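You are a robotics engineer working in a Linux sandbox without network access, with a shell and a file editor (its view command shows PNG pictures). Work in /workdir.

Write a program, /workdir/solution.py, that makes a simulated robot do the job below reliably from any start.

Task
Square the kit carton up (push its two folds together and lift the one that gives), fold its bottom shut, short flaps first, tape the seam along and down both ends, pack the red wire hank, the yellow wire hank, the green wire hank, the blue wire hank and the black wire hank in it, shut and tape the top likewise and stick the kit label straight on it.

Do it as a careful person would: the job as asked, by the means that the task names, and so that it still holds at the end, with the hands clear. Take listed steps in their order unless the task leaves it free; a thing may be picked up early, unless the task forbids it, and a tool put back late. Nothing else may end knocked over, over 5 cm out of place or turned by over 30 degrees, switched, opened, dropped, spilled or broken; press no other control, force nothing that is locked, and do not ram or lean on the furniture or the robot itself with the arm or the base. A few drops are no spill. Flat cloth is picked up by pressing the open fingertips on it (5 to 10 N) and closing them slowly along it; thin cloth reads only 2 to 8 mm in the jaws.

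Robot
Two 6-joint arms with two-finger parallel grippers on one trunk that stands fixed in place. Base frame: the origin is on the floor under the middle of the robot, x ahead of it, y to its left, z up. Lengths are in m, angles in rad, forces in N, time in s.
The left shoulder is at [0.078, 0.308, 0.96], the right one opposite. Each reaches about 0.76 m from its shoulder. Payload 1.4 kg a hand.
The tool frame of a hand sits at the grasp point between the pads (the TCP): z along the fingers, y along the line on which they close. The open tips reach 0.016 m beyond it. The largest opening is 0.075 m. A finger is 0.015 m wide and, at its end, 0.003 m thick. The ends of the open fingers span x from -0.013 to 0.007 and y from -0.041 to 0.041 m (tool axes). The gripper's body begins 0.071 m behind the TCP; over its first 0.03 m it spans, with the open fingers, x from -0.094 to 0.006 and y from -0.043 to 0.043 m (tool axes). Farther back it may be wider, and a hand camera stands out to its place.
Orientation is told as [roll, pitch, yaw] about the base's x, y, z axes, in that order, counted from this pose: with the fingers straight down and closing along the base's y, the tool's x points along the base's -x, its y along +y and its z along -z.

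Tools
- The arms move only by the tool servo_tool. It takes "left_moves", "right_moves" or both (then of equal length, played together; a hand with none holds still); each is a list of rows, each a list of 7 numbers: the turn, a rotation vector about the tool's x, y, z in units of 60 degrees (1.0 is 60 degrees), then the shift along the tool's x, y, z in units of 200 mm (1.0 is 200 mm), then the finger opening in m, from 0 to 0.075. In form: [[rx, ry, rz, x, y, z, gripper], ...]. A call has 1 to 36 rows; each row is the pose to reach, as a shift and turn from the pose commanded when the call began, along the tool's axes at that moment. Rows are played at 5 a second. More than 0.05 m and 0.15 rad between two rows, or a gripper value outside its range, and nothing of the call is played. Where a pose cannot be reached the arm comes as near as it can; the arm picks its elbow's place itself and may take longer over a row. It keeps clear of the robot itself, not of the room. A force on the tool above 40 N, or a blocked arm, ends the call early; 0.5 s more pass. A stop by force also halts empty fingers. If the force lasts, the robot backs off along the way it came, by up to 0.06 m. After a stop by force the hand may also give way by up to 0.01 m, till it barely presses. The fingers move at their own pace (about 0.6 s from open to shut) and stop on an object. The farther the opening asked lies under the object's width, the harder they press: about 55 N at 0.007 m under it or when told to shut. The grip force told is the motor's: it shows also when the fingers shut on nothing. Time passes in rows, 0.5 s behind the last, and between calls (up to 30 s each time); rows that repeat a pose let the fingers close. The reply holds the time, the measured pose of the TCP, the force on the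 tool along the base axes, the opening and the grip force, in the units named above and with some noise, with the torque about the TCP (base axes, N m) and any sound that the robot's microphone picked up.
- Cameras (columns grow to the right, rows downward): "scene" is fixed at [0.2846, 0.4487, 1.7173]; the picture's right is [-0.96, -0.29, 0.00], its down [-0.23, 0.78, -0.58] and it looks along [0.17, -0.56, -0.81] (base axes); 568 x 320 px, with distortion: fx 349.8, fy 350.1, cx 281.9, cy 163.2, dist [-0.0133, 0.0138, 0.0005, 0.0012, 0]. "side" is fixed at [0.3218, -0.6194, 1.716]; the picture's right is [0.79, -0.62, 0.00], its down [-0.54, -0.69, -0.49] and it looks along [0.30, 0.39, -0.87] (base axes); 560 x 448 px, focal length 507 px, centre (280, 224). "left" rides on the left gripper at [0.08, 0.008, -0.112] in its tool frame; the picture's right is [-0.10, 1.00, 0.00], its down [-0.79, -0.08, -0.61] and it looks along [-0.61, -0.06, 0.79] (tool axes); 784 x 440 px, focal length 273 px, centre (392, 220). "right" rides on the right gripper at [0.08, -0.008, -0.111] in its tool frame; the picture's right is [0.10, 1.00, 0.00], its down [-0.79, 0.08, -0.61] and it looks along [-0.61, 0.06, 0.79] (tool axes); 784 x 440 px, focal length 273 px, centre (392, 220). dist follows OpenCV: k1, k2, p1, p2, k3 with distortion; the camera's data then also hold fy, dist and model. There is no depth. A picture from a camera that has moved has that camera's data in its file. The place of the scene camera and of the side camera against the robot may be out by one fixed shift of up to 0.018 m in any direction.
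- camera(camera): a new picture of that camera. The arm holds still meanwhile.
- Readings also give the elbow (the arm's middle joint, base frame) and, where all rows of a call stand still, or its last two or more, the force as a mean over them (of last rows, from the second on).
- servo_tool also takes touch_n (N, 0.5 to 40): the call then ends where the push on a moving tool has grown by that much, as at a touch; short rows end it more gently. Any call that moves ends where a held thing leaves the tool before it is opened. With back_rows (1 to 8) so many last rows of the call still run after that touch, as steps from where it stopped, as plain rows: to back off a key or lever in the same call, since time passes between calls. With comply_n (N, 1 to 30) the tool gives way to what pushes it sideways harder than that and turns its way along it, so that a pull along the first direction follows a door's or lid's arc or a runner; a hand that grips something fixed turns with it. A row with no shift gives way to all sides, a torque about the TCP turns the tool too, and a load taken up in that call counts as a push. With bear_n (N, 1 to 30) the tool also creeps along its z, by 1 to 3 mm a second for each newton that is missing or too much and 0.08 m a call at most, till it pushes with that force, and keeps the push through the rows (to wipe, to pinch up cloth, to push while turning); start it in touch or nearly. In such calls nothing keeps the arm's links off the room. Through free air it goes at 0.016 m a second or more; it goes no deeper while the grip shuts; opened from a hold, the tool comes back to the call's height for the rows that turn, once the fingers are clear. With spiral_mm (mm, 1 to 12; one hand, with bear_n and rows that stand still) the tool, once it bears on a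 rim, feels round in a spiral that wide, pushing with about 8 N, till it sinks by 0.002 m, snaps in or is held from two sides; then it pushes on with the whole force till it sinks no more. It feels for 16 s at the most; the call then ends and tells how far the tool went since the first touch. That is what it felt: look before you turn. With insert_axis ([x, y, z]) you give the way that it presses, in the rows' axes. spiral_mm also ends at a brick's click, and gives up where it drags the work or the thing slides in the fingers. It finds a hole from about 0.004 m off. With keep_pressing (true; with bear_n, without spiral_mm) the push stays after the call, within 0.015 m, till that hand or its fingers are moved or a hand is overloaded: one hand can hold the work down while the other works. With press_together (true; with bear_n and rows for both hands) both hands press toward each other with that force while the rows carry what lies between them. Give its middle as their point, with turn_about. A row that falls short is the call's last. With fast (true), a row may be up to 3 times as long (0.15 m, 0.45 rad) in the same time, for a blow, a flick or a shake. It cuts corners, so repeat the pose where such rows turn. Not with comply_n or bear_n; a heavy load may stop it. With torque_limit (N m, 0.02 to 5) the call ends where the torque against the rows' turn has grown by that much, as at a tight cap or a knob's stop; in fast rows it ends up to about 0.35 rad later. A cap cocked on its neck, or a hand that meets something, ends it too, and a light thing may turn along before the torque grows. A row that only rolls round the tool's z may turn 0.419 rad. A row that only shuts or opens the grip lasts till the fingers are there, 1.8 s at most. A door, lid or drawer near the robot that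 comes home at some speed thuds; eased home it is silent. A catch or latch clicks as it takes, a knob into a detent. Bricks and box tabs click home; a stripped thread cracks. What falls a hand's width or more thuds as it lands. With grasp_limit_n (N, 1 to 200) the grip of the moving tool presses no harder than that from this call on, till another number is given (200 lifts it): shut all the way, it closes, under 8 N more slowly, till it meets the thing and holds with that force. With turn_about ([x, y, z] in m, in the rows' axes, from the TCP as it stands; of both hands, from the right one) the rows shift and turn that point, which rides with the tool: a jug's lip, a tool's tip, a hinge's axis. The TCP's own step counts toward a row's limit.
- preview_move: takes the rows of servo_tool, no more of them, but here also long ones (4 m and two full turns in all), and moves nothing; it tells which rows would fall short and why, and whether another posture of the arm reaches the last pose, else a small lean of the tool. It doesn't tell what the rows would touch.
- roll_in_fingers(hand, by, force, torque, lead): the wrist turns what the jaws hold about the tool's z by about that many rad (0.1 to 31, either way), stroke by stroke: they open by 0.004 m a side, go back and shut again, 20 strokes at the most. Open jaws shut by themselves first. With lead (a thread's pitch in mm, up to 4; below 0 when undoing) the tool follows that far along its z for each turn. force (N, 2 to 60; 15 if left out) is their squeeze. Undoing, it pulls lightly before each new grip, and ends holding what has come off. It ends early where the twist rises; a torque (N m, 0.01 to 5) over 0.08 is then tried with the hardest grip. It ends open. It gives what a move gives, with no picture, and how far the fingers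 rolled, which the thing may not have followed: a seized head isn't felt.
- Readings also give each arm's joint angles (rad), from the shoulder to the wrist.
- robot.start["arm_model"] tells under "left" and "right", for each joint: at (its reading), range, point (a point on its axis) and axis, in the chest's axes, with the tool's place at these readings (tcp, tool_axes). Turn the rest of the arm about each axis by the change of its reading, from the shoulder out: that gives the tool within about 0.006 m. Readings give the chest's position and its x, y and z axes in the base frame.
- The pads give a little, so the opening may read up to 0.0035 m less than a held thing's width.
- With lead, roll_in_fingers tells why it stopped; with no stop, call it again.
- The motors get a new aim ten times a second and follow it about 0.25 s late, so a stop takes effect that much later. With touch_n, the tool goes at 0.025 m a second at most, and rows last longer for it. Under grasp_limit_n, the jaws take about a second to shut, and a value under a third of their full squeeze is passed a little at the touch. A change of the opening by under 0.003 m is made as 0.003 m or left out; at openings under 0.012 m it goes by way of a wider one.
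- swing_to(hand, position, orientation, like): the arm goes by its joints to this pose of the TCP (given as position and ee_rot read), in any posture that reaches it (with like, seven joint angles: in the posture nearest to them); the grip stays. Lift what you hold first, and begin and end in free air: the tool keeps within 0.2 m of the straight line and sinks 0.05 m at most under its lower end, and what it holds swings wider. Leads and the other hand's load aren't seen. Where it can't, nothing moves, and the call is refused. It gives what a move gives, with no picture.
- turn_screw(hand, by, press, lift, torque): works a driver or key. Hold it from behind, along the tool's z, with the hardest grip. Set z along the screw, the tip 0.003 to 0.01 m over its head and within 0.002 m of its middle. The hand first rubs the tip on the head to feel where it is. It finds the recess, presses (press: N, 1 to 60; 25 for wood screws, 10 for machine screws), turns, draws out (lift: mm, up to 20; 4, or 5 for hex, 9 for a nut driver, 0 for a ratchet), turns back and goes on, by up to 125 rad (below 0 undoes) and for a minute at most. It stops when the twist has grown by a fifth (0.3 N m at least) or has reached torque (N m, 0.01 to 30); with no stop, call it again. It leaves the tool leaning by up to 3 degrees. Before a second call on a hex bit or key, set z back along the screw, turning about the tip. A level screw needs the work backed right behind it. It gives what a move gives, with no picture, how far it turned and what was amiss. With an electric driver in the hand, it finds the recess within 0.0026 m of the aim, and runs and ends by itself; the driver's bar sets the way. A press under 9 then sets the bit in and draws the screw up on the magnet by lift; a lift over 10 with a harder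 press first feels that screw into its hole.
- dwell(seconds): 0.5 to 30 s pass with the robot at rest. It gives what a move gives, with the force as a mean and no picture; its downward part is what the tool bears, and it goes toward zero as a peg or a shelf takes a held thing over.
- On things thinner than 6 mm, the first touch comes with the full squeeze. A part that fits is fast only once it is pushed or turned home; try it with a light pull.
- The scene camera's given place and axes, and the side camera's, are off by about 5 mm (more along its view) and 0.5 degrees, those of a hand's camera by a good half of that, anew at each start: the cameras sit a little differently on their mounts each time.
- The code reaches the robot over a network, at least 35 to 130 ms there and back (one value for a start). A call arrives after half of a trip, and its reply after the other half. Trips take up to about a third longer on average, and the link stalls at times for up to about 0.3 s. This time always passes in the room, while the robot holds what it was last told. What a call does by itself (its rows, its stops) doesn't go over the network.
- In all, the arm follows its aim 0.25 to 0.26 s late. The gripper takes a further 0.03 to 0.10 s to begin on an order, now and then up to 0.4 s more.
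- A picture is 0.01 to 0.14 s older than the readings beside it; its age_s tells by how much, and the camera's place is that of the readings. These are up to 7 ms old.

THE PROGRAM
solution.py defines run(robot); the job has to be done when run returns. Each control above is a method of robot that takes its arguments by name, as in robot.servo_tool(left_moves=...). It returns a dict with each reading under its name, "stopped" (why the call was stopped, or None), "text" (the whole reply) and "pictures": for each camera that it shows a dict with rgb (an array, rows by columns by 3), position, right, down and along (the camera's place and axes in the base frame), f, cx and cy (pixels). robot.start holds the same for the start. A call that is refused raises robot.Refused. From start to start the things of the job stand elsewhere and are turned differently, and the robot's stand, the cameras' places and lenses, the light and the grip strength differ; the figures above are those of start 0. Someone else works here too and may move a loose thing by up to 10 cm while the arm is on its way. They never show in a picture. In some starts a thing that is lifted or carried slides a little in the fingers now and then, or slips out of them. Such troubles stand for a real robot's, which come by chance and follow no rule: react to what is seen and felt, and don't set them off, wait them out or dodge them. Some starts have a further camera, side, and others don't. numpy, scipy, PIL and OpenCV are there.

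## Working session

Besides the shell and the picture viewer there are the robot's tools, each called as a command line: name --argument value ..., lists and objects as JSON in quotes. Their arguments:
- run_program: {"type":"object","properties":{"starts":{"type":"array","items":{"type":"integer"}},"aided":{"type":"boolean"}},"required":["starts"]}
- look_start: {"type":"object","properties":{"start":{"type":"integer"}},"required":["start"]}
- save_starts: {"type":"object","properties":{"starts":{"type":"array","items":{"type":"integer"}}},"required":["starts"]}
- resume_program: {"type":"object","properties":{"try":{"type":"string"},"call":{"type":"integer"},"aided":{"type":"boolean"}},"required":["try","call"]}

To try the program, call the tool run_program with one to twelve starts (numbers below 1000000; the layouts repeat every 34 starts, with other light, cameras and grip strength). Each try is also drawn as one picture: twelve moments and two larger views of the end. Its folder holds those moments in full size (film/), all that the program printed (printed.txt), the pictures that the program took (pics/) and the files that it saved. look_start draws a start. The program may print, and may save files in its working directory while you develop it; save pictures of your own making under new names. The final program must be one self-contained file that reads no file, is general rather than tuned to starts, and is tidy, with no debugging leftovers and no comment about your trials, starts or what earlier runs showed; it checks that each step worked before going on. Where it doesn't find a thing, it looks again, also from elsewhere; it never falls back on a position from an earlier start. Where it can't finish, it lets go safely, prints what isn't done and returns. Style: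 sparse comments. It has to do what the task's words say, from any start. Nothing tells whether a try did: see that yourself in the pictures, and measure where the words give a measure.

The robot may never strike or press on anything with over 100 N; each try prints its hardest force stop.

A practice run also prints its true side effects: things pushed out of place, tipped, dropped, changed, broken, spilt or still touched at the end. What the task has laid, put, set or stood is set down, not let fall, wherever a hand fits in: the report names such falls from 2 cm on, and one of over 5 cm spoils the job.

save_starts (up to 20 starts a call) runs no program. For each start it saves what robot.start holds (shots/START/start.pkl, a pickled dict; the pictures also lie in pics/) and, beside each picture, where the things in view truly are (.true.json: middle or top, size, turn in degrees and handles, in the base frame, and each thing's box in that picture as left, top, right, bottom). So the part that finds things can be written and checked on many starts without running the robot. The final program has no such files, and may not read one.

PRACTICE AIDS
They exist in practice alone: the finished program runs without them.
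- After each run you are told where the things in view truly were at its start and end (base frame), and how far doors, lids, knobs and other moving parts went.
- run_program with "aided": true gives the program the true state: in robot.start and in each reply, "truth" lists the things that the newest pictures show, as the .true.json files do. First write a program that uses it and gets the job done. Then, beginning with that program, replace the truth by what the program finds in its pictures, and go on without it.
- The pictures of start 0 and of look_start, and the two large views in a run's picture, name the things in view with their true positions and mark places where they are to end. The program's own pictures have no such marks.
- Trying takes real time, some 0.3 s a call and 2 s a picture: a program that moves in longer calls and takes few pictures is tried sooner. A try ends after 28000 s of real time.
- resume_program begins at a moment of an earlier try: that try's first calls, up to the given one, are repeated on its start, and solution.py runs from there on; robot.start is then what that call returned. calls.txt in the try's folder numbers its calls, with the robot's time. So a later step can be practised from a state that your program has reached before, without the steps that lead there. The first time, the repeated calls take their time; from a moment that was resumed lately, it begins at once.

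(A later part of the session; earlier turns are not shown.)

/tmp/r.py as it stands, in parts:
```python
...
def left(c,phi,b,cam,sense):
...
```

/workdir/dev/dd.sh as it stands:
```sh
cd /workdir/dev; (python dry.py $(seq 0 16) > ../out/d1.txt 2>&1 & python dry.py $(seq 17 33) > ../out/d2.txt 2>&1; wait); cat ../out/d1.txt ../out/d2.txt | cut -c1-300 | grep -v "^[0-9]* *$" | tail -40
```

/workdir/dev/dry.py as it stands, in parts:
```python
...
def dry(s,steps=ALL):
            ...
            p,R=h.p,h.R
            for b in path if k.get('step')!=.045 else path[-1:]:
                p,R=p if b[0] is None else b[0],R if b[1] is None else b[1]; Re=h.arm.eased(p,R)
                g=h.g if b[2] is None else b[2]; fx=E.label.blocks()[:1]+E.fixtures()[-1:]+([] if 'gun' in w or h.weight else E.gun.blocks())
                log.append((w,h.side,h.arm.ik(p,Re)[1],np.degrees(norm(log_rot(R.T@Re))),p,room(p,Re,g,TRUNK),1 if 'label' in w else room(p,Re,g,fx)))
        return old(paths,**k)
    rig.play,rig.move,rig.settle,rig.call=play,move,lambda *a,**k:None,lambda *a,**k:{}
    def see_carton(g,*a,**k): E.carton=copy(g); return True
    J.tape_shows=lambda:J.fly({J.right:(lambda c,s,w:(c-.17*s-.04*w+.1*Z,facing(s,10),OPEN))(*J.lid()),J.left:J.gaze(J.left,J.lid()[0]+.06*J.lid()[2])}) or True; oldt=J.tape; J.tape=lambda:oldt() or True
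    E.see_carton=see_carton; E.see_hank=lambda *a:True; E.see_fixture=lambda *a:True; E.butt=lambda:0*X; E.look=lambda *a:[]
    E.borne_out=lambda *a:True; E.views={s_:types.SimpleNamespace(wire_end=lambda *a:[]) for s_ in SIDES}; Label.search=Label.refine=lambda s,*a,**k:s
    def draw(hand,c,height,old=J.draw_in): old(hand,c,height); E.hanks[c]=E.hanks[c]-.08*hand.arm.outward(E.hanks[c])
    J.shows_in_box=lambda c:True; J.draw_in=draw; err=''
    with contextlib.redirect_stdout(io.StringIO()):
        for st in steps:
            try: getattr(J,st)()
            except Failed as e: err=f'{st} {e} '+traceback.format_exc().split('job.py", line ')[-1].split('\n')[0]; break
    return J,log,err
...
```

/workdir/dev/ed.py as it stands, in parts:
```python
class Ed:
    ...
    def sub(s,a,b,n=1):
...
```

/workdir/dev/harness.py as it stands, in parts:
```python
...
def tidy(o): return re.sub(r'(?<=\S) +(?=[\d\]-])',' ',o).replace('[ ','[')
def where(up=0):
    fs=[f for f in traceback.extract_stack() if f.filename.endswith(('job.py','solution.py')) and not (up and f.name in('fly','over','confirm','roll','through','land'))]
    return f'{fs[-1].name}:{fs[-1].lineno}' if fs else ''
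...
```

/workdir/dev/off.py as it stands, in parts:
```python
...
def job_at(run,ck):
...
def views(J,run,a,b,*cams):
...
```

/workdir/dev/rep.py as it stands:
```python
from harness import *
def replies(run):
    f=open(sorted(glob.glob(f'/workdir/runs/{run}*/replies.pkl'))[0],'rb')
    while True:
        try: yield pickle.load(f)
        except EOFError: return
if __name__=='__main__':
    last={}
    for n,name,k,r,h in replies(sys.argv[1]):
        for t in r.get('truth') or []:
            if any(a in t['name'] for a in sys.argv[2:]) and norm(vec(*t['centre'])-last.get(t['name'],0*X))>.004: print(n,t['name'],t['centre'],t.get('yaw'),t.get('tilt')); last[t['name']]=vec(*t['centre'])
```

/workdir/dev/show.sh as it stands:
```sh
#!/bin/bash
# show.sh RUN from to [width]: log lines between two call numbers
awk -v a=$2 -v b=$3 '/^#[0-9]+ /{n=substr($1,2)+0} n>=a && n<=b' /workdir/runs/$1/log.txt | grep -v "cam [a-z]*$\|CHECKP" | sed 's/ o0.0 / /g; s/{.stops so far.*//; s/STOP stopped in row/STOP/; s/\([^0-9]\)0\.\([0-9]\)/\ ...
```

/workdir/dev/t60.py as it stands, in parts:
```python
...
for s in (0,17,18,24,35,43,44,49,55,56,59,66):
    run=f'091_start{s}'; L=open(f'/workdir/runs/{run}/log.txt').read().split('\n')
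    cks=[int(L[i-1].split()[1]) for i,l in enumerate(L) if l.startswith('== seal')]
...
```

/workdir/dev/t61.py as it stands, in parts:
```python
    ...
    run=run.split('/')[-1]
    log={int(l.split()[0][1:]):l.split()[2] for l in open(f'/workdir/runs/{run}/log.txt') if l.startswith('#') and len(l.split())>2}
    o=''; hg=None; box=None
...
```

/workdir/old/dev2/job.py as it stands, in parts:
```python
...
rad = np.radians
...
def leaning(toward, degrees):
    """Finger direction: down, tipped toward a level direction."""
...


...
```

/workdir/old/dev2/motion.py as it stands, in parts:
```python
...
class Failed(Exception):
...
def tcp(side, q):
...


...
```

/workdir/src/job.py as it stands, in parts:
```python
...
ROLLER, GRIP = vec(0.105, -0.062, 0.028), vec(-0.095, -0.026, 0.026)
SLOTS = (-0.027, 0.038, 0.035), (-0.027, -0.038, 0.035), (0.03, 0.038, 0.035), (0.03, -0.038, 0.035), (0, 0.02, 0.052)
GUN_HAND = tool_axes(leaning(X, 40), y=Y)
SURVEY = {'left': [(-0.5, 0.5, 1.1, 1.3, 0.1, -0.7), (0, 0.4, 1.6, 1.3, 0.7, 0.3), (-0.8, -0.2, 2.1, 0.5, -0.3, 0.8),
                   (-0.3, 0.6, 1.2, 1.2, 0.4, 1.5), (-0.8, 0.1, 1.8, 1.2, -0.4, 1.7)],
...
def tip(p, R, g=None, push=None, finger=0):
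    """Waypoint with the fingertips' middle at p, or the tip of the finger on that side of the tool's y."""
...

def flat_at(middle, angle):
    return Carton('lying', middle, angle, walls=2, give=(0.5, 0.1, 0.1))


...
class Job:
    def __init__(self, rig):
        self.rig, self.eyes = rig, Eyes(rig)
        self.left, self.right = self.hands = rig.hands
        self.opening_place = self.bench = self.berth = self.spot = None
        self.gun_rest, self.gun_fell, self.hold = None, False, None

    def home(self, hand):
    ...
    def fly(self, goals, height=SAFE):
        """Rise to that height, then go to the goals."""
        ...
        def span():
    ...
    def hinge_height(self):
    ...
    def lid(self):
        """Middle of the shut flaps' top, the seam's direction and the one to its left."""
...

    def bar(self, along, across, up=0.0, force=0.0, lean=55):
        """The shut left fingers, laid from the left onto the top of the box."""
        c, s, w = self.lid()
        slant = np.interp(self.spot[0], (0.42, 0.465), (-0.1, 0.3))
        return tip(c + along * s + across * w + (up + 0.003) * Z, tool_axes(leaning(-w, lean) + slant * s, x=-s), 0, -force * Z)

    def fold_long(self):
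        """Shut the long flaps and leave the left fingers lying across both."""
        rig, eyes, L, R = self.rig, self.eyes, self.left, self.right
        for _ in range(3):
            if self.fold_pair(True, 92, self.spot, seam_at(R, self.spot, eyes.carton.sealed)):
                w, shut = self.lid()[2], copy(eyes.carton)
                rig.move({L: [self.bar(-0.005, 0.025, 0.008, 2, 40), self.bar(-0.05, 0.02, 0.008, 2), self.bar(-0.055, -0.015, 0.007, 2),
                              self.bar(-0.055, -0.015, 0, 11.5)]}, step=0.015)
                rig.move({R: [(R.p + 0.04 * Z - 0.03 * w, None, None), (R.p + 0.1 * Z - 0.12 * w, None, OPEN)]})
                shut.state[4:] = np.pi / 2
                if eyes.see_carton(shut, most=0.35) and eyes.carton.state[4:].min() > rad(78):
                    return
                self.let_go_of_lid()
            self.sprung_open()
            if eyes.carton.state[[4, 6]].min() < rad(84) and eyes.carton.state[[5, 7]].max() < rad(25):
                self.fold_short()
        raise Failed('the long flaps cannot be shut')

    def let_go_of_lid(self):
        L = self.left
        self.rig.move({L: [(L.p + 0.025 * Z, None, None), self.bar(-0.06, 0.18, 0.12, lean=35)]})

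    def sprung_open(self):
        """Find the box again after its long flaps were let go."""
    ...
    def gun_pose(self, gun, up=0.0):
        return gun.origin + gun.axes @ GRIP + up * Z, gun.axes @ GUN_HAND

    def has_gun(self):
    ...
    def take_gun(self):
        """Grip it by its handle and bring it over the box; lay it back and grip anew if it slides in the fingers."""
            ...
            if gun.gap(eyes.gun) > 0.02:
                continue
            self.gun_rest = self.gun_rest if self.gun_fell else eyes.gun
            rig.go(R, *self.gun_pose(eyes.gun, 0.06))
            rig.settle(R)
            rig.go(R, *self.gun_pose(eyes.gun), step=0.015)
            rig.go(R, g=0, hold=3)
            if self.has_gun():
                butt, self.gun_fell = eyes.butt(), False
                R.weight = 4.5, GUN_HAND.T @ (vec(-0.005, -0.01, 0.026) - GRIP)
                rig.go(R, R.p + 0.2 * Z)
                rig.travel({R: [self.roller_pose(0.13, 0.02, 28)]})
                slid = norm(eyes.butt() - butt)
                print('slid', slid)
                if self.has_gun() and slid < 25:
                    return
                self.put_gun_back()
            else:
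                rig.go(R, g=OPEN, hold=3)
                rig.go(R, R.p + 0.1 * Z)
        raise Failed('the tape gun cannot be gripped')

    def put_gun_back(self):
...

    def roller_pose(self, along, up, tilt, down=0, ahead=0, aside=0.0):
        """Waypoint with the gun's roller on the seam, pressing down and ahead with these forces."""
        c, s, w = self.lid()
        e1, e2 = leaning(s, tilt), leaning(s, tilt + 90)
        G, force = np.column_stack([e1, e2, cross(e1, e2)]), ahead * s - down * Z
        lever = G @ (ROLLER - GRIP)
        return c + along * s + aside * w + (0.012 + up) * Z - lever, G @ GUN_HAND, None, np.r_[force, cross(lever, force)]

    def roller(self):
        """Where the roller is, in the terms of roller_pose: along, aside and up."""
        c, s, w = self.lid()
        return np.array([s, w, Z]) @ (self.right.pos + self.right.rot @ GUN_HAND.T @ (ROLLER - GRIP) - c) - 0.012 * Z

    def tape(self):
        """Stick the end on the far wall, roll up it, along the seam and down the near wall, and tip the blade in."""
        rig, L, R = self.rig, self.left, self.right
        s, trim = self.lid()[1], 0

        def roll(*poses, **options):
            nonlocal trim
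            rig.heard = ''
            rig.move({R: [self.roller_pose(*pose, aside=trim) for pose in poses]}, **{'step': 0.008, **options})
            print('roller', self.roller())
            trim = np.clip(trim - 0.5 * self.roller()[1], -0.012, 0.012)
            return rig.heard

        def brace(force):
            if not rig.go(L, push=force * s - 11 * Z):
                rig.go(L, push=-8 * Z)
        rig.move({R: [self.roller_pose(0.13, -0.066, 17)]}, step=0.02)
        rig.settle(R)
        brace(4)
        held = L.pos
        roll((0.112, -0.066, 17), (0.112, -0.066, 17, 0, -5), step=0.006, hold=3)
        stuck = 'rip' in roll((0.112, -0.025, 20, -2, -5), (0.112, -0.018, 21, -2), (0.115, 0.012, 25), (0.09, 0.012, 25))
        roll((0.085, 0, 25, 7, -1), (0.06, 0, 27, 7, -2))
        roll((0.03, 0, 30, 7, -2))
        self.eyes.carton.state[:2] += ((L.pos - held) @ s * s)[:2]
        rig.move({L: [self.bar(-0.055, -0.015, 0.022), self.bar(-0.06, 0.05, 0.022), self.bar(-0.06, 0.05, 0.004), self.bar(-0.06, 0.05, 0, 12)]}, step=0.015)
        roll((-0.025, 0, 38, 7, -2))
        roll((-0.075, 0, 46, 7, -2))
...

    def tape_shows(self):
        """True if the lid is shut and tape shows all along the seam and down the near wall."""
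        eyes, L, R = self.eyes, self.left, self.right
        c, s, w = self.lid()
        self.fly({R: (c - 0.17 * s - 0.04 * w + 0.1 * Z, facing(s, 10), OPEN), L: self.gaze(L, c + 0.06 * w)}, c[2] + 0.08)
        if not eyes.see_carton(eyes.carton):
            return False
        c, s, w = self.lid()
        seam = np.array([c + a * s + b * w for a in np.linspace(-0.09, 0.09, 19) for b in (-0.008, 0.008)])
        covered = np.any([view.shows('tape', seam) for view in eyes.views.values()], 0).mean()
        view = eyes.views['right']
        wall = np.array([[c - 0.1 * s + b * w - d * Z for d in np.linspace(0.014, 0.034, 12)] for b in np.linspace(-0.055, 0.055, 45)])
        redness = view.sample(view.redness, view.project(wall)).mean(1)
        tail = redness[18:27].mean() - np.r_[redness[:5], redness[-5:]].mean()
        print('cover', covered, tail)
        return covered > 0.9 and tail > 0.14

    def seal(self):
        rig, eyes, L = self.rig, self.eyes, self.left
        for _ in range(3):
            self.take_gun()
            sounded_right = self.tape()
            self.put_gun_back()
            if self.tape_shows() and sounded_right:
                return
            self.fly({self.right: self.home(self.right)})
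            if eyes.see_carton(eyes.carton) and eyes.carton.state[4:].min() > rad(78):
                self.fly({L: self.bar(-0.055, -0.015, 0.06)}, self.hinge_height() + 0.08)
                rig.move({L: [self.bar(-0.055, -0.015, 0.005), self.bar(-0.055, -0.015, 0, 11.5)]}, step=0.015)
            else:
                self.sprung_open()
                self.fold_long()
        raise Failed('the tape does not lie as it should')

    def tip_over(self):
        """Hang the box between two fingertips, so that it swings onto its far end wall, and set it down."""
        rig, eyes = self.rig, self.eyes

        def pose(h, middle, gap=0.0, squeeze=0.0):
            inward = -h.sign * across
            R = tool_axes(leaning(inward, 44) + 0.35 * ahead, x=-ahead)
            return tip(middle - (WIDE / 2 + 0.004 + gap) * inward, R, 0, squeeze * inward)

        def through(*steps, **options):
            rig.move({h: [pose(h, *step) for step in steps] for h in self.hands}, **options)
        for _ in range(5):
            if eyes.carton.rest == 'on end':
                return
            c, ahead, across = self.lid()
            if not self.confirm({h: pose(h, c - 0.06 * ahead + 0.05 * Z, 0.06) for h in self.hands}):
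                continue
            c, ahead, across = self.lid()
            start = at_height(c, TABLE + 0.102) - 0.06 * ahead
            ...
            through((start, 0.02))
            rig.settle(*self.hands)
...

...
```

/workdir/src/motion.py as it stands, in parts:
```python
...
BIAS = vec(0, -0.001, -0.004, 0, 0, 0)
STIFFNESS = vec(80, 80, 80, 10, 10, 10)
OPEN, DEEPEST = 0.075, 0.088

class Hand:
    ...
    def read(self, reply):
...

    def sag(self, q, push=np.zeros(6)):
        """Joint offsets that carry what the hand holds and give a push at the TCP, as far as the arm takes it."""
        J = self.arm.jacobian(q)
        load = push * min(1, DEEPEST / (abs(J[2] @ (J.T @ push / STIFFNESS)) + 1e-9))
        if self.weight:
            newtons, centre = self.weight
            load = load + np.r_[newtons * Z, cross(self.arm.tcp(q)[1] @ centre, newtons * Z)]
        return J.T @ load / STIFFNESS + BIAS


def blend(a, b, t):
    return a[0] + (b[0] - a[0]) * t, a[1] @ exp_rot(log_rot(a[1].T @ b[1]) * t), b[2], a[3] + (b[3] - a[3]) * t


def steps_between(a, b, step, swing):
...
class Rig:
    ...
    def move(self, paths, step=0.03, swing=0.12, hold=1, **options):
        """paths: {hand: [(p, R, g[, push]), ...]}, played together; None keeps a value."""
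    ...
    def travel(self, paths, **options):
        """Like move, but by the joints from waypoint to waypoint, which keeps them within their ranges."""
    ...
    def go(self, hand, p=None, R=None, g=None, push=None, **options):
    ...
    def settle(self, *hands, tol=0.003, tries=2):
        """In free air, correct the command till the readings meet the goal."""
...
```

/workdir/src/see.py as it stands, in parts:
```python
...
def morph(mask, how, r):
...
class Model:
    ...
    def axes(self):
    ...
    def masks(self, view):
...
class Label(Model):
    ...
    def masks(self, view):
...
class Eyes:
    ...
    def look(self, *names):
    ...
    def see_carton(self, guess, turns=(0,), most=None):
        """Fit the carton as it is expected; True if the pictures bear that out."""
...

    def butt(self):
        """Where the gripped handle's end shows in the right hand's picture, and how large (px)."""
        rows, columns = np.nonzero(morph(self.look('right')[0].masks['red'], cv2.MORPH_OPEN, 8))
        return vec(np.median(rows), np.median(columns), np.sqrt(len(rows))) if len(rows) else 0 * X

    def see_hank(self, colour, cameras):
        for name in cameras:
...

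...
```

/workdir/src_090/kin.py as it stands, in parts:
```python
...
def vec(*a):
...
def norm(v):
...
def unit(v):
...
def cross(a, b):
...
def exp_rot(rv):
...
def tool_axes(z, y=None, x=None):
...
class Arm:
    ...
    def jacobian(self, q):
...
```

```bash
cd /workdir/dev; cat > t62.py <<'E'
from off import *
def butt(v):
    m=morph(v.masks['red'],cv2.MORPH_OPEN,8); r,c=np.nonzero(m); return vec(np.median(r),np.median(c),np.sqrt(len(r)),np.percentile(r,1),np.percentile(r,97))
for s in (0,17,18,24,35,43,44,49,55,56,59,66):
    run=f'091_start{s}'; L=open(f'/workdir/runs/{run}/log.txt').read().split('\n'); R={r[0]:r for r in replies(run)}
    J=job_at(run,[int(L[i-1].split()[1]) for i,l in enumerate(L) if l.startswith('== seal')][0])
    for i,l in enumerate(L):
        if l.startswith('slid'):
            n=int(L[i-1].split()[0][1:]); a,b=views(J,run,n-3,n,'right')[-2:]
            g=[t for t in R[n+2][3].get('truth') or [] if 'gun' in t['name']]; o=''
            if g:
                t=g[0]; h=R[n+2][4]['right']; G=h['rot']@GUN_HAND.T; c=vec(*t['centre']); d=unit(c-vec(*t['handles'][0])); rv=G.T@cross(G@unit(vec(.094,.017,0)),d)
                ro=c+exp_rot(G@rv)@G@(ROLLER-vec(-.0345,-.008,.029)); e=G.T@(ro-h['pos']-G@(ROLLER-GRIP))*1000
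                o=f'pitch {np.degrees(rv[1]):.1f} yaw {np.degrees(rv[2]):.1f} roller err {e.round()} gripz {R[n-4][4]["right"]["pos"][2]*1000-766:.0f}'
            print(s,butt(a).round(),(butt(b)-butt(a)).round(),o)
E
python t62.py | sed 's/\. / /g; s/  */ /g; s/\.\]/]/g'
```

```text
0 [235 399 144 144 318] [12 0 -5 5 6] pitch 9.5 yaw 0.3 roller err [ 3 -3 -26] gripz 1
17 [136 413 146 41 230] [ -4 4 -2 0 -10] pitch -0.5 yaw 0.3 roller err [-2 -1 0] gripz -4
17 [130 425 153 30 229] [-2 -2 -4 3 -8] pitch 0.2 yaw -0.7 roller err [-5 -3 0] gripz -4
18 [132 425 173 19 240] [-1 2 1 0 -3] pitch -0.8 yaw 0.7 roller err [-2 0 4] gripz -5
18 [127 431 170 15 235] [ 0 1 2 0 -1] pitch -0.6 yaw -0.0 roller err [-2 -1 4] gripz -4
24 [126 423 153 26 224] [ 0 1 -1 2 -7] pitch -0.1 yaw -0.1 roller err [-1 -4 -2] gripz -3
24 [123 418 161 17 226] [ -3 3 -1 0 -10] pitch -0.4 yaw 0.2 roller err [-3 -2 3] gripz -4
35 [117 426 157 14 219] [ 0 2 2 -1 -2] pitch -0.1 yaw -0.0 roller err [-0 -5 -4] gripz -1
35 [115 428 156 11 217] [ 0 1 1 0 -2] pitch 0.2 yaw -0.4 roller err [-0 -6 -4] gripz -0
35 [109 426 166 2 218] [ 1 3 1 1 -4] pitch 0.1 yaw -0.2 roller err [-2 -7 -3] gripz -1
43 [132 402 158 30 231] [ -1 6 -3 3 -11] pitch 0.3 yaw 0.5 roller err [-2 -1 -4] gripz -2
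43 [132 405 159 29 232] [-2 4 -2 1 -9] pitch -0.3 yaw 1.0 roller err [-2 1 -2] gripz -2
43 [131 402 161 27 232] [ -2 6 -4 3 -11] pitch 0.1 yaw 0.6 roller err [-2 -0 -3] gripz -2
43 [127 414 162 21 229] [ -4 3 -2 1 -12] pitch -0.4 yaw -0.2 roller err [-3 -1 1] gripz -1
44 [156 420 132 71 237] [-3 1 1 -3 -5] pitch 0.8 yaw 0.0 roller err [ 1 -4 -2] gripz -1
49 [139 425 149 42 234] [ 0 0 -1 3 -5] pitch 1.0 yaw -0.3 roller err [-6 -5 0] gripz -1
49 [142 424 151 44 237] [ 1 0 0 2 -3] pitch 0.1 yaw -0.4 roller err [-7 -4 6] gripz -3
55 [129 405 152 30 226] [16 0 -3 21 6] pitch 2.7 yaw 1.4 roller err [ 2 3 -14] gripz -3
55 [140 399 146 45 231] [-3 4 -1 0 -7] pitch -0.0 yaw 1.0 roller err [ 5 1 -4] gripz -4
55 [130 406 147 35 224] [ 0 1 0 -1 -1] pitch 0.2 yaw 0.5 roller err [ 3 -0 -8] gripz -2
56 [139 422 140 49 225] [ 0 6 -3 5 -2] pitch 0.2 yaw 0.4 roller err [ 6 -0 -2] gripz -1
56 [143 421 142 52 232] [-1 7 -4 4 -6] pitch 0.8 yaw 0.7 roller err [ 5 1 -2] gripz -2
56 [142 430 139 52 231] [-3 2 -3 0 -7] pitch 0.3 yaw 0.4 roller err [ 6 -1 -3] gripz -1
59 [128 418 135 39 220] [ -7 3 -5 0 -15] pitch -0.5 yaw 0.5 roller err [-1 1 -5] gripz -2
59 [129 424 136 39 220] [ -6 1 -5 1 -13] pitch 0.4 yaw 0.2 roller err [-2 2 -4] gripz -2
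66 [163 408 140 74 248] [-2 4 -2 0 -7] pitch 0.6 yaw 0.8 roller err [-1 -0 3] gripz -9
66 [148 424 149 51 242] [-5 0 -4 1 -8] pitch -0.1 yaw -0.4 roller err [-5 -4 3] gripz -8
66 [167 408 137 80 250] [-3 3 -2 -1 -8] pitch 0.5 yaw 0.2 roller err [ 0 -1 5] gripz -9
66 [158 420 140 68 245] [-2 0 -2 2 -6] pitch 0.4 yaw -0.2 roller err [-1 -5 4] gripz -5Traceback (most recent call last):
  File "/workdir/dev/t62.py", line 9, in <module>
    n=int(L[i-1].split()[0][1:]); a,b=views(J,run,n-3,n,'right')[-2:]
                                  ^^^
ValueError: not enough values to unpack (expected 2, got 1)
```

```bash
cd /workdir; cp -r src src_091; cd dev; cat ed.py; cat > /tmp/e1.py <<'E'
import sys; sys.path.insert(0,'/workdir/dev')
from ed import Ed
with Ed('motion.py') as e:
    e.sub("OPEN, DEEPEST = 0.075, 0.088","OPEN, LONGEST_LEAD = 0.075, 0.062")
    e.span("    def sag(self","def blend",'''    def sag(self, q, push=np.zeros(6)):
        """Joint offsets that carry what the hand holds and give a push at the TCP."""
        if self.weight:
            newtons, centre = self.weight
            push = push + np.r_[newtons * Z, cross(self.arm.tcp(q)[1] @ centre, newtons * Z)]
        return self.arm.jacobian(q).T @ push / STIFFNESS + BIAS

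    def firmly(self, direction):
        """The hardest push that way at which the arm does not count as blocked."""
        J = self.arm.jacobian(self.goal)[:3]
        return direction * LONGEST_LEAD / norm(J @ (J.T @ direction / STIFFNESS))


''')
with Ed('see.py') as e:
    e.span("    def butt(self):","    def see_hank",'''    def butt(self):
        """Where the gripped handle's end shows in the right hand's picture: its top row and middle column."""
        rows, columns = np.nonzero(morph(self.look('right')[0].masks['red'], cv2.MORPH_OPEN, 8))
        return vec(np.percentile(rows, 1), np.median(columns)) if len(rows) else np.zeros(2)

''')
with Ed('job.py') as e:
    e.sub("GUN_HAND = tool_axes(leaning(X, 40), y=Y)\n","")
    e.sub("def flat_at(",'''def on_handle(lean=40):
    """The hand's axes in those of the tape gun."""
    return tool_axes(leaning(X, lean), y=Y)


def flat_at(''')
    e.sub("self.gun_rest, self.gun_fell, self.hold = None, False, None","self.gun_rest = self.gun_hand = self.to_roller = self.hold = None\n        self.gun_fell, self.trim = False, 0")
    e.span("    def bar(self","    def fold_long",'''    def bar(self, across, up=0.0, force=0.0, along=-0.06, lean=62):
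        """The shut left fingers, laid from the left onto the top of the box."""
        c, s, w = self.lid()
        slant = np.interp(self.spot[0], (0.42, 0.465), (-0.1, 0.3))
        return tip(c + along * s + across * w + (up + 0.003) * Z, tool_axes(leaning(-w, lean) + slant * s, x=-s), 0, -force * Z)

    def hold_down(self, ahead=0.0):
        self.rig.go(self.left, push=self.left.firmly(ahead * self.lid()[1] - Z))

''')
    e.sub('''rig.move({L: [self.bar(-0.005, 0.025, 0.008, 2, 40), self.bar(-0.05, 0.02, 0.008, 2), self.bar(-0.055, -0.015, 0.007, 2),
                              self.bar(-0.055, -0.015, 0, 11.5)]}, step=0.015)
''','''rig.move({L: [self.bar(0.025, 0.008, 2, -0.005, 40), self.bar(0.02, 0.008, 2), self.bar(-0.015, 0.007, 2), self.bar(-0.015, 0, 3)]}, step=0.015)
                self.hold_down()
''')
    e.sub("self.bar(-0.06, 0.18, 0.12, lean=35)","self.bar(0.18, 0.12, lean=35)")
    e.sub("gun.axes @ GUN_HAND\n","gun.axes @ on_handle()\n")
    e.span("                butt, self.gun_fell = eyes.butt(), False","                self.put_gun_back()\n            else:",'''                butt, self.gun_fell = eyes.butt(), False
                ahead, _, up = (R.pos - eyes.gun.origin) @ eyes.gun.axes
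                grip, lean = vec(ahead, GRIP[1], up + 0.0035), np.degrees(np.arcsin(R.rot[:, 2] @ eyes.gun.axes[:, 0]))
                self.gun_hand, self.to_roller = on_handle(lean), ROLLER - grip
                R.weight = 4.5, self.gun_hand.T @ (vec(-0.005, -0.01, 0.026) - grip)
                rig.go(R, R.p + 0.2 * Z)
                rig.travel({R: [self.roller_pose(0.13, 0.02, 28)]})
                slid = eyes.butt() - butt
                print('slid', slid, grip, lean)
                if self.has_gun() and np.less(np.abs(slid), (32, 18)).all():
                    self.gun_hand = on_handle(lean + slid[0] / 8)
                    return
''')
    e.span("    def roller_pose","    def tape_shows",'''    def roller_pose(self, along, up, tilt, down=0, ahead=0, aside=0.0):
        """Waypoint with the gun's roller on the seam, pressing down and ahead with these forces."""
        c, s, w = self.lid()
        e1, e2 = leaning(s, tilt), leaning(s, tilt + 90)
        G, force = np.column_stack([e1, e2, cross(e1, e2)]), ahead * s - down * Z
        lever = G @ self.to_roller
        return c + along * s + (aside + self.trim) * w + (0.012 + up) * Z - lever, G @ self.gun_hand, None, np.r_[force, cross(lever, force)]

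    def roller(self):
        """Where the roller is, in the terms of roller_pose: along, aside and up."""
        c, s, w = self.lid()
        return np.array([s, w, Z]) @ (self.right.pos + self.right.rot @ self.gun_hand.T @ self.to_roller - c) - 0.012 * Z

    def roll(self, *poses, **options):
        """Move the roller through these poses and steer it back toward the seam; gives what was heard."""
        self.rig.heard = ''
        self.rig.move({self.right: [self.roller_pose(*pose) for pose in poses]}, **{'step': 0.008, **options})
        print('roller', self.roller())
        self.trim = np.clip(self.trim - 0.5 * self.roller()[1], -0.012, 0.012)
        return self.rig.heard

    def tape_far_half(self):
        """Stick the end on the far wall, roll up it and onto the seam. Tells whether tape ran off on the wall, and on the seam."""
        rig, L, R, s = self.rig, self.left, self.right, self.lid()[1]
        self.trim = 0
        rig.move({R: [self.roller_pose(0.13, -0.066, 17)]}, step=0.02)
        rig.settle(R)
        self.hold_down(0.35)
        held = L.pos
        wall = self.roll((0.112, -0.066, 17), (0.112, -0.066, 17, 0, -4, -0.002), step=0.006, hold=3)
        wall += self.roll((0.112, -0.025, 20, -2, -4), (0.112, -0.018, 21, -2), (0.115, 0.012, 25), (0.09, 0.012, 25))
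        seam = self.roll((0.088, 0.003, 25, 3, 0, 0.002), (0.085, 0, 25, 7, -1, 0.002), (0.07, 0, 26, 7, -2))
        seam += self.roll((0.045, 0, 29, 7, -2), (0.042, 0, 29, 7, 0))
        self.eyes.carton.state[:2] += ((L.pos - held) @ s * s)[:2]
        return 'rip' in wall, 'rip' in seam

    def tape_near_half(self):
        """Make way with the left hand, roll on and down the near wall, and tip the blade in."""
        rig, L, R = self.rig, self.left, self.right
        rig.move({L: [self.bar(-0.015, 0.022), self.bar(0.05, 0.022), self.bar(0.05, 0.004), self.bar(0.05, 0, 3)]}, step=0.015)
        self.hold_down()
        self.roll((0.01, 0, 33, 7, -2))
        self.roll((-0.03, 0, 39, 7, -2))
        self.roll((-0.075, 0, 46, 7, -2))
        for edge in np.arange(-0.125, -0.155, -0.007):
            self.roll(*[(-0.095, 0, 49, 4, -2)] * (edge > -0.13), (edge, 0.002, 50, 0, -1.5))
            if self.roller()[0] < -0.124:
                break
        self.hold_down(-0.3)
        self.trim = 0
        self.roll((edge + 0.003, -0.022, 50, 2, -1), (-0.112, -0.026, 50, 2, 1, 0.003), (-0.112, -0.028, 50, 1, 4, 0.008))
        for up in (-0.046, -0.068):
            self.roll((-0.112, up, 50, 2, 4, 0.008))
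        for tilt in (38, 33, 28):
            if 'snap' in self.roll((-0.112, -0.068, tilt, 0, 4, -0.006), swing=0.04, hold=2):
                break
        rig.move({R: [self.roller_pose(-0.135, -0.062, 38), self.roller_pose(-0.135, 0.03, 30)]}, step=0.02)
        self.let_go_of_lid()

''')
    e.span("    def seal(self):","    def tip_over",'''    def seal(self):
        rig, eyes, L, R = self.rig, self.eyes, self.left, self.right
        anchored = False
        for _ in range(4):
            self.take_gun()
            on_wall, on_seam = self.tape_far_half()
            anchored |= on_wall
            if not on_seam:
                rig.move({R: [self.roller_pose(0.06, 0.04, 28)]}, step=0.02)
                self.put_gun_back()
                eyes.see_carton(eyes.carton, most=0.35)
                continue
            self.tape_near_half()
            self.put_gun_back()
            if self.tape_shows() and anchored:
                return
            self.fly({R: self.home(R)})
            if eyes.see_carton(eyes.carton) and eyes.carton.state[4:].min() > rad(78):
                self.fly({L: self.bar(-0.015, 0.06)}, self.hinge_height() + 0.08)
                rig.move({L: [self.bar(-0.015, 0.005), self.bar(-0.015, 0, 3)]}, step=0.015)
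                self.hold_down()
            else:
                self.sprung_open()
                self.fold_long()
        raise Failed('the tape does not lie as it should')

''')
E
python /tmp/e1.py; grep -n "GUN_HAND\|Job.tape\b\|J.tape\b" *.py ../src/*.py | cut -c1-110
```

```text
class Ed:
    def __init__(s,p): s.p='/workdir/src/'+p; s.t=open(s.p).read()
    def __enter__(s): return s
    def __exit__(s,e,*a):
        if e is None: open(s.p,'w').write(s.t)
    def sub(s,a,b,n=1):
        assert s.t.count(a)>=1,a
        assert n==0 or s.t.count(a)==n,(s.t.count(a),a)
        s.t=s.t.replace(a,b)
    def span(s,a,b,new):
        i=s.t.index(a); j=s.t.index(b,i+1) if b else len(s.t); s.t=s.t[:i]+new+s.t[j:]
dry.py:27:    J.tape_shows=lambda:J.fly({J.right:(lambda c,s,w:(c-.17*s-.04*w+.1*Z,facing(s,10),OPEN))(*J.lid(
gunerr.py:7:            G=h['rot']@GUN_HAND.T; o=h['pos']-G@GRIP; c=o+G@vec(-.0345,-.008,.029)
harness.py:70:        Job.tape0=Job.tape
harness.py:72:        Job.tape=tape
t26.py:6:    return c + along * s + (0.012 + up) * Z - G @ (ROLLER - GRIP), G @ GUN_HAND
t32.py:3:def at(c,s,along,up,tilt,grip=GRIP,hand=GUN_HAND):
t60.py:16:            h=R[n+1][4]['right']; G=h['rot']@GUN_HAND.T; c=h['pos']-G@GRIP+G@vec(-.0345,-.008,.029);
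t61.py:13:        t=g[0]; h=H['right']; G=h['rot']@GUN_HAND.T; c=vec(*t['centre']); d=unit(c-vec(*t['handles']
t62.py:12:                t=g[0]; h=R[n+2][4]['right']; G=h['rot']@GUN_HAND.T; c=vec(*t['centre']); d=unit(c-v
```

```bash
cd /workdir/dev; sed -i 's/Job.tape0=Job.tape$/Job.tape0=Job.tape_far_half/; s/Job.tape=tape/Job.tape_far_half=tape/' harness.py; sed -i "s/oldt=J.tape; J.tape=lambda:oldt() or True/oldr=J.roll; J.roll=lambda *a,**k:(oldr(*a,**k),'rip')[1]/; s/E.butt=lambda:0\*X/E.butt=lambda:np.zeros(2)/" dry.py; sed -i 's/GUN_HAND/on_handle()/g' t61.py; sed -i "s/'fly','over','confirm','roll','through','land'/'fly','over','confirm','roll','through','land','hold_down'/" harness.py; bash dd.sh; ./show.sh 091_start44 176 200 170
```

```text
Traceback (most recent call last):
  File "/workdir/dev/dry.py", line 39, in <module>
    J,log,err=dry(s); bad={}
              ~~~^^^
  File "/workdir/dev/dry.py", line 34, in dry
    try: getattr(J,st)()
         ~~~~~~~~~~~~~^^
  File "/workdir/src/job.py", line 719, in seal
    self.tape_near_half()
    ~~~~~~~~~~~~~~~~~~~^^
  File "/workdir/src/job.py", line 676, in tape_near_half
    self.roll(*[(-0.095, 0, 49, 4, -2)] * (edge > -0.13), (edge, 0.002, 50, 0, -1.5))
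               ~~~~~~~~~~~~~~~~~~~~~~~~~^~~~~~~~~~~~~~~~
TypeError: can't multiply sequence by non-int of type 'numpy.bool'
Traceback (most recent call last):
  File "/workdir/dev/dry.py", line 39, in <module>
    J,log,err=dry(s); bad={}
              ~~~^^^
  File "/workdir/dev/dry.py", line 34, in dry
    try: getattr(J,st)()
         ~~~~~~~~~~~~~^^
  File "/workdir/src/job.py", line 719, in seal
    self.tape_near_half()
    ~~~~~~~~~~~~~~~~~~~^^
  File "/workdir/src/job.py", line 676, in tape_near_half
    self.roll(*[(-0.095, 0, 49, 4, -2)] * (edge > -0.13), (edge, 0.002, 50, 0, -1.5))
               ~~~~~~~~~~~~~~~~~~~~~~~~~^~~~~~~~~~~~~~~~
TypeError: can't multiply sequence by non-int of type 'numpy.bool'
Carton inverted [ .329 -.145] [-92  87  87  -4  86  -2] 153 [.12 .04]
== fold_long
#177 fly:95  L[.36 .15 1.02] F[-8 2 -5] e[0 0 0][0 0 0] R[.403 -.147 1.012] F[-9 -4 -6] o.0499 e[2 0 -3][0 0 0]
Carton inverted [ .324 -.143] [-92  88  87  -0  85  -6] 195 [.01 .11]
#182 carry_box:458  R[.395 -.146 .953] F[9 2 2] o.0499 e[-1 0 -2][0 1 0]
#183 carry_box:459  R[.396 -.145 .952] F[8 2 2] o.0025 e[0 0 -3][0 0 0]  | KBF=-1 LBF=92 RBF=92 C[.251, -.139, .856] yaw-92.0 tilt90
#184 carry_box:460  R[.422 -.26 .962] F[-17 1 0] o.0034 e[-48 22 -1][4 11 9]  | KBF=4 LW=93 RW=93 C[.39, -.105, .896] yaw-178.0 tilt100
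#185 carry_box:461  R[.425 -.279 .957] F[-14 2 5] o.0048 e[-44 3 -6][1 11 3]  | KBF=16 C[.402, -.123, .913] yaw179.0 tilt108
#186 carry_box:461  R[.432 -.278 .96 ] F[-1 0 4] o.0034 e[-38 4 -3][1 9 5] STOP 3 (right hand): blocked | C[.412, -.123, .92] yaw177.0 tilt108
#187 carry_box:462  R[.431 -.278 .959] F[7 -2 11] o.0032 e[-1 1 7][0 0 0]
#188 carry_box:463  R[.445 -.279 .954] F[3 0 5] o.0402 e[13 0 3][0 -3 -2]  | LW=87 RW=87 C[.371, -.156, .857] yaw-152.0 tilt90
#189 carry_box:464  R[.444 -.279 1.012] F[-9 -1 -5] o.0402 e[12 -1 0][0 -4 -2]
Carton inverted [ .4   -.218] [27 88 87 -6 85  2] 187 [.01 .05]
#194 fly:95  L[.36 .15 1.019] F[6 -2 5] e[0 0 -1][0 0 0] R[.443 -.286 1.014] F[10 2 4] o.0503 e[10 -3 -1][-2 -3 -3]
#195 fly:95 swing_to L[.36 .15 1.019] F[3 -0 3] e[0 0 -1][0 0 0]
#196 fly:95 swing_to R[.435 -.283 1.013] F[-8 0 -5] o.0503 e[2 -1 -2][-1 -1 -1]
Carton inverted [ .399 -.216] [28 87 87 -5 84  1] 191 [.01 .03]
```

```bash
cd /workdir/dev; python - <<'E'
import sys
from ed import Ed
with Ed('job.py') as e:
    e.sub('''        self.roll((-0.075, 0, 46, 7, -2))
        for edge in np.arange(-0.125, -0.155, -0.007):
            self.roll(*[(-0.095, 0, 49, 4, -2)] * (edge > -0.13), (edge, 0.002, 50, 0, -1.5))
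            if self.roller()[0] < -0.124:
                break
''','''        self.roll((-0.075, 0, 46, 7, -2))
        edge = -0.125
        self.roll((-0.095, 0, 49, 4, -2), (edge, 0.002, 50, 0, -1.5))
        while self.roller()[0] > -0.124 and edge > -0.15:
            edge -= 0.007
            self.roll((edge, 0.002, 50, 0, -1.5))
''')
E
bash dd.sh; grep -h "^plan\|^Label\|^Gun" ../runs/091_start44/log.txt | head -5; python - <<'E'
import cv2,numpy as np,glob
a=[cv2.imread(f) for f in sorted(glob.glob('/workdir/runs/091_start44/c19[0-3]*.jpg'))]
print([x.shape for x in a])
a=[cv2.resize(x,(784,440)) for x in a]+[np.zeros((440,784,3),'u1')]
cv2.imwrite('/workdir/out/a.png',np.vstack([np.hstack(a[:2]),np.hstack(a[2:4])]))
E
```

```text
0  fold_pair:488l1/0 fold_pair:488r1/0 Btape_near_half:682r=8 Btape_near_half:684r=7
1   Fsqueeze_open:347r=3 Fsqueeze_open:355r=3 Fsqueeze_open:365r=3 Fsqueeze_open:368r=3 Btape_near_half:684r=8 Btape_near_half:682r=8
2   Btape_near_half:684r=8 Btape_near_half:682r=8
3  fold_pair:488r1/0 Btape_near_half:684r=8 Btape_near_half:682r=8
4   Btape_near_half:684r=8 Btape_near_half:682r=8
5   Fsqueeze_open:347r=3 Fsqueeze_open:355r=3 Fsqueeze_open:365r=3 Fsqueeze_open:368r=3 Btape_near_half:684r=8 Btape_near_half:682r=8
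6   Btape_near_half:684r=8 Btape_near_half:682r=8
7   Btape_near_half:684r=8 Btape_near_half:682r=8
8   Btape_near_half:684r=8 Btape_near_half:682r=8
9   Fsqueeze_open:347r=3 Fsqueeze_open:355r=3 Fsqueeze_open:365r=3 Fsqueeze_open:368r=3 Btape_near_half:684r=8 Btape_near_half:682r=8
10  fold_pair:488l1/0 Fsqueeze_open:347r=3 Fsqueeze_open:355r=3 Fsqueeze_open:365r=3 Fsqueeze_open:368r=3 Btape_near_half:684r=7 Bfold_pair:497l=4 Btape_near_half:682r=7
11   Btape_near_half:684r=8 Btape_near_half:682r=8
12   Fsqueeze_open:347r=3 Fsqueeze_open:355r=3 Fsqueeze_open:365r=3 Fsqueeze_open:368r=3 Btape_near_half:684r=8 Btape_near_half:682r=8
13   Btape_near_half:684r=8 Btape_near_half:682r=8
14   Btape_near_half:684r=8 Btape_near_half:682r=8
15   Ftake_hank:235l=1 Ftake_hank:237l=1 Fsqueeze_open:347r=3 Fsqueeze_open:355r=3 Fsqueeze_open:365r=3 Fsqueeze_open:368r=3 Btape_near_half:684r=8 Btape_near_half:682r=8
16   Btape_near_half:684r=8 Btape_near_half:682r=8
17  put_in:812l1/0 put_in:815l1/0 fold_pair:488r1/25 fold_pair:493r1/0 Btape_near_half:684r=8 Btape_near_half:682r=8
18   Btape_near_half:684r=7 Btape_near_half:682r=7
19   Btape_near_half:684r=8 Btape_near_half:682r=8
20   Fsqueeze_open:347r=3 Fsqueeze_open:355r=3 Fsqueeze_open:365r=3 Fsqueeze_open:368r=3 Btape_near_half:684r=8 Btape_near_half:682r=8
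21   Btape_near_half:684r=7 Btape_near_half:682r=7
22  put_in:812l1/0 put_in:815l1/0 fold_pair:488r1/0 Fsqueeze_open:347r=5 Fsqueeze_open:355r=5 Fsqueeze_open:365r=5 Fsqueeze_open:368r=5 Btape_near_half:684r=8 Btape_near_half:682r=8
23   Btape_near_half:684r=8 Btape_near_half:682r=8
24   Btape_near_half:684r=8 Btape_near_half:682r=8
25   Fsqueeze_open:347r=3 Fsqueeze_open:355r=3 Fsqueeze_open:365r=3 Fsqueeze_open:368r=3 Btape_near_half:684r=8 Btape_near_half:682r=8
26   Fbreak_creases:390l=0 Fbreak_creases:395l=-5 Btape_near_half:684r=7 Btape_near_half:682r=7
27   Btape_near_half:682r=10 Btape_near_half:684r=10
28   Btape_near_half:684r=8 Btape_near_half:682r=8
29   Fsqueeze_open:347r=3 Fsqueeze_open:355r=3 Fsqueeze_open:365r=3 Fsqueeze_open:368r=3 Btape_near_half:684r=8 Btape_near_half:682r=8
30   Fsqueeze_open:347r=3 Fsqueeze_open:355r=3 Fsqueeze_open:365r=3 Fsqueeze_open:368r=3 Btape_near_half:684r=8 Btape_near_half:682r=8
31   Fsqueeze_open:347r=3 Fsqueeze_open:355r=3 Fsqueeze_open:365r=3 Fsqueeze_open:368r=3 Btape_near_half:682r=10 Btape_near_half:684r=11
32  fold_pair:488l1/0 Btape_near_half:684r=7 Btape_near_half:682r=7
33   Fsqueeze_open:347r=3 Fsqueeze_open:355r=3 Fsqueeze_open:365r=3 Fsqueeze_open:368r=3 Btape_near_half:684r=8 Btape_near_half:682r=8
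Gun  [ 0.497 -0.479] [370.] 281 [0.   0.03]
Label  [ 0.509 -0.067] [-10.] 249 [0.11 0.02]
plan [ 0.33 -0.23  0.74] [ 0.34 -0.15  0.74] [ 0.33 -0.13  0.74] [ 0.48 -0.21  0.74]
Gun  [ 0.493 -0.48 ] [370.] 57 [0.1  0.12]
[(440, 784, 3), (440, 784, 3), (320, 568, 3), (448, 560, 3)]
```

View /workdir/out/a.png

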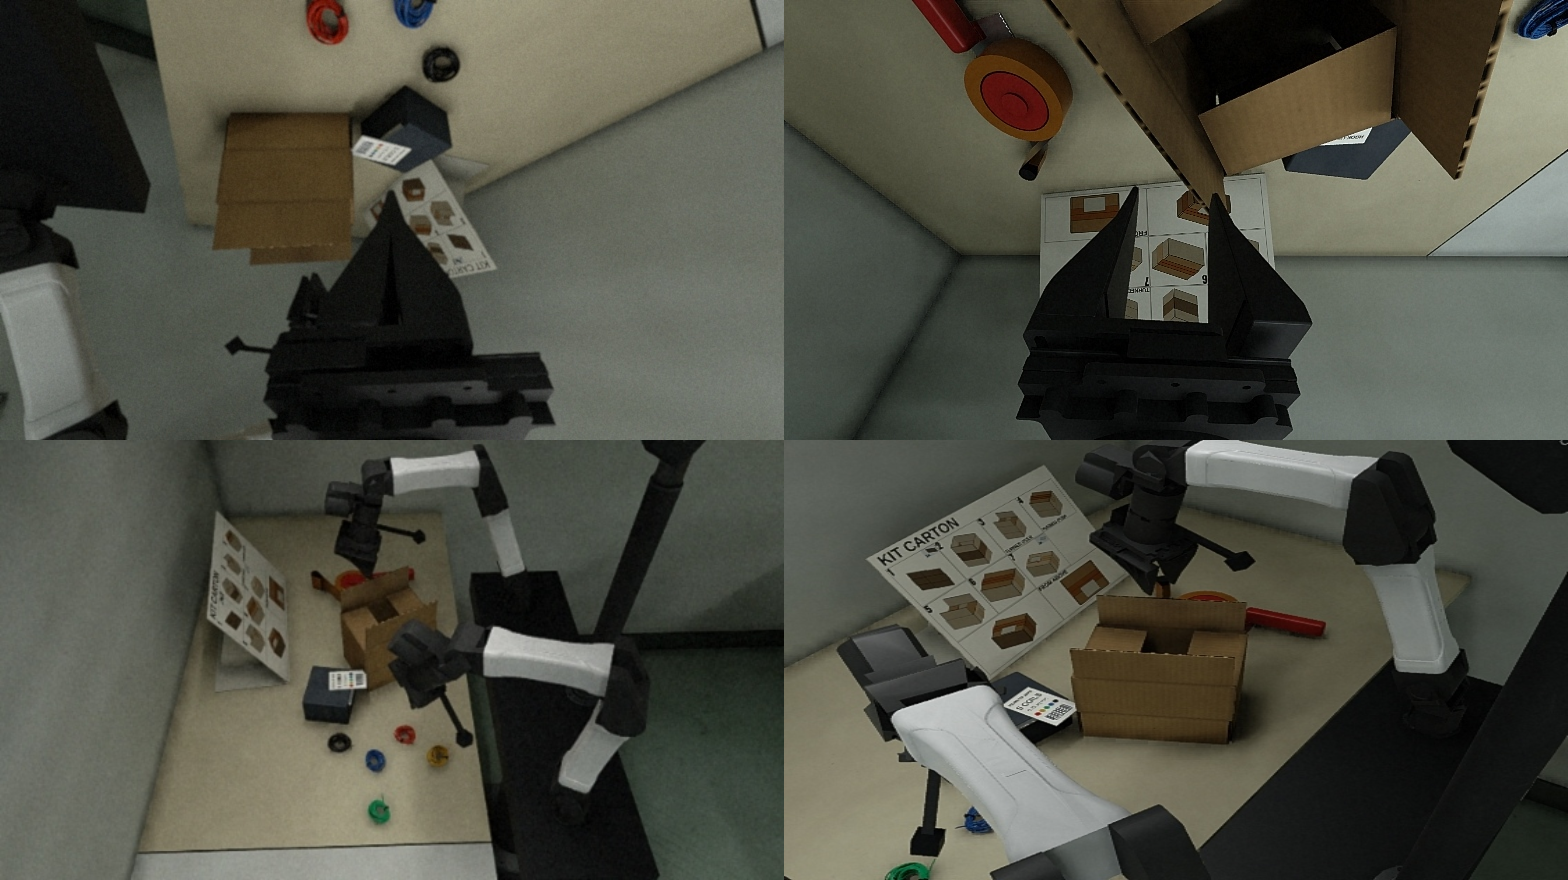

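```bash
cd /workdir/dev; ./show.sh 091_start44 496 530 150 | head -30; python rep.py 091_start44 label feeder | head -12; ./show.sh 091_start66 612 628 170
```

```text
Carton upright [ .331 -.125] [-58  89  87  -1  87   0] 127 [.13 .08]
== fold_long
#497 fly:95  L[.36 .15 1.019] F[-8 0 -5] e[0 0 -1][0 0 0] R[.39 -.088 .944] F[-9 -5 -3] o.0498 e[-1 -1 -3][0 0 0]
Carton upright [ .327 -.12 ] [-57  89  87   0  87  -1] 158 [0   .04]
#502 carry_box:458  R[.386 -.082 .884] F[-1 -0 3] o.0498 e[-1 -1 -3][0 0 0]
#503 carry_box:459  R[.387 -.08 .884] F[-1 -2 4] o.0025 e[0 1 -3][0 0 1]
#504 carry_box:460  R[.432 -.259 .894] F[-18 2 4] o.0045 e[-49 25 -1][4 10 11]  | C[.409, -.249, .801] yaw-164.0 tilt83
#505 carry_box:461  R[.434 -.271 .893] F[-19 3 8] o.007 e[-46 13 -2][3 10 5]  | FTF=5 C[.408, -.257, .8] yaw-165.0 tilt78
#506 carry_box:461  R[.446 -.289 .889] F[-25 3 10] o.0114 e[-35 -5 -6][-1 8 1]  | FTF=12 C[.417, -.271, .798] yaw-163.0 tilt72
#507 carry_box:462  R[.443 -.285 .889] F[-0 -3 14] o.0085 e[-38 -1 2][0 9 6]  | FTF=14
#508 carry_box:463  R[.476 -.283 .884] F[0 0 5] o.0396 e[-4 2 -3][0 1 0]  | FTF=-1 C[.455, -.285, .787] yaw-152.0 tilt90
#509 carry_box:464  R[.483 -.284 .953] F[-0 -0 -4] o.0394 e[2 1 6][0 -1 0]
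Carton upright [ .419 -.219] [29 90 87  3 87 -6] 168 [.01 .06]
#514 fly:95  L[.362 .15 1.021] F[-7 1 -2] e[2 0 1][0 0 0] R[.454 -.283 .946] F[11 2 1] o.0505 e[1 -1 -1][0 0 0]
Carton upright [ .42  -.219] [28 90 87  4 86 -6] 164 [.01 .05]
#519 carry_box:458  R[.452 -.283 .883] F[0 -1 2] o.0505 e[-2 0 -4][0 1 0]
#520 carry_box:459  R[.453 -.284 .884] F[-0 0 4] o.0025 e[0 -1 -3][0 0 0]  | C[.454, -.282, .787] yaw-152.0 tilt90
#521 carry_box:460  R[.436 -.275 .897] F[-18 -4 5] o.005 e[-46 6 2][0 10 11]  | C[.418, -.275, .802] yaw-164.0 tilt89
#522 carry_box:461  R[.437 -.276 .897] F[-17 -2 12] o.0076 e[-44 5 2][0 10 5]  | FTF=-3
#523 carry_box:461  R[.429 -.272 .899] F[-3 1 5] o.0054 e[-52 9 4][1 11 6] STOP 3 (right hand): blocked | C[.408, -.271, .805] yaw-168.0 tilt89
#524 carry_box:462  R[.427 -.271 .899] F[2 0 14] o.0043 e[-3 1 8][0 1 1]  | C[.406, -.27, .805] yaw-169.0 tilt89
#525 carry_box:463  R[.439 -.273 .885] F[1 0 4] o.0404 e[9 -1 -6][0 -2 -3]  | C[.404, -.272, .787] yaw-168.0 tilt90
#526 carry_box:464  R[.439 -.272 .953] F[-2 -0 -4] o.0404 e[10 0 2][0 -3 -3]
Carton upright [ .387 -.198] [12 89 87  4 86 -6] 180 [.01 .03]
1 kit label [0.508, -0.068, 0.815] -99.0 0
1 label feeder [0.546, -0.074, 0.777] -99.0 0
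184 kit label [0.527, -0.093, 0.826] -107.0 15
185 kit label [0.537, -0.111, 0.838] -112.0 27
186 kit label [0.54, -0.116, 0.836] -115.0 28
188 kit label [0.505, -0.091, 0.815] -88.0 0
203 kit label [0.505, -0.091, 0.819] -88.0 0
205 kit label [0.507, -0.091, 0.823] -88.0 0
208 kit label [0.505, -0.091, 0.815] -88.0 0
220 kit label [0.522, -0.098, 0.818] -91.0 0
239 kit label [0.851, -0.11, 0.782] -114.0 14
240 kit label [0.883, -0.116, 0.743] -106.0 3
Gun  [ .578 -.65 ] [19] 73 [0   .17]
gun moved [ .003 -.005 -.016]
#616 take_gun:586  R[.492 -.699 .807] F[4 -7 1] o.0748 e[-4 6 -19][2 1 0]
#617 take_gun:587  R[.498 -.705 .823] F[0 -1 -4] o.0748 e[1 0 -3][0 0 0]
#618 take_gun:587  R[.499 -.707 .837] F[-4 5 -4] o.0748 e[2 -2 11][-1 -1 0]
#619 take_gun:588  R[.492 -.698 .764] F[-11 13 2] o.0748 e[-5 7 -2][1 1 0]
#620 take_gun:589  R[.495 -.702 .762] F[-8 9 2] e[-2 3 -4][0 0 0]
#622 take_gun:593  R[.513 -.707 .95 ] F[-3 4 -2] e[17 -2 -16][0 -3 2] STOP 8 (right hand): the held thing left the tool; the commanded pose is now the measured one {'stop
#623 take_gun:594  R[.578 -.192 1.093] F[14 -4 3] e[-8 7 32][3 -4 2]
#624 take_gun:594 swing_to R[.582 -.196 1.083] F[-2 0 1] e[-4 3 21][1 -3 1]
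slid 467.192
#626 put_gun_back:608  R[.512 -.706 .901] F[-3 1 3] e[15 -1 16][-1 -5 1]
#627 put_gun_back:617  R[.499 -.705 .869] F[-10 14 -2] o.0602 e[2 0 -17][0 0 0]
#628 take_gun:576  R[.499 -.706 .894] F[-10 13 -2] o.075 e[2 -1 -2][0 0 0]
```

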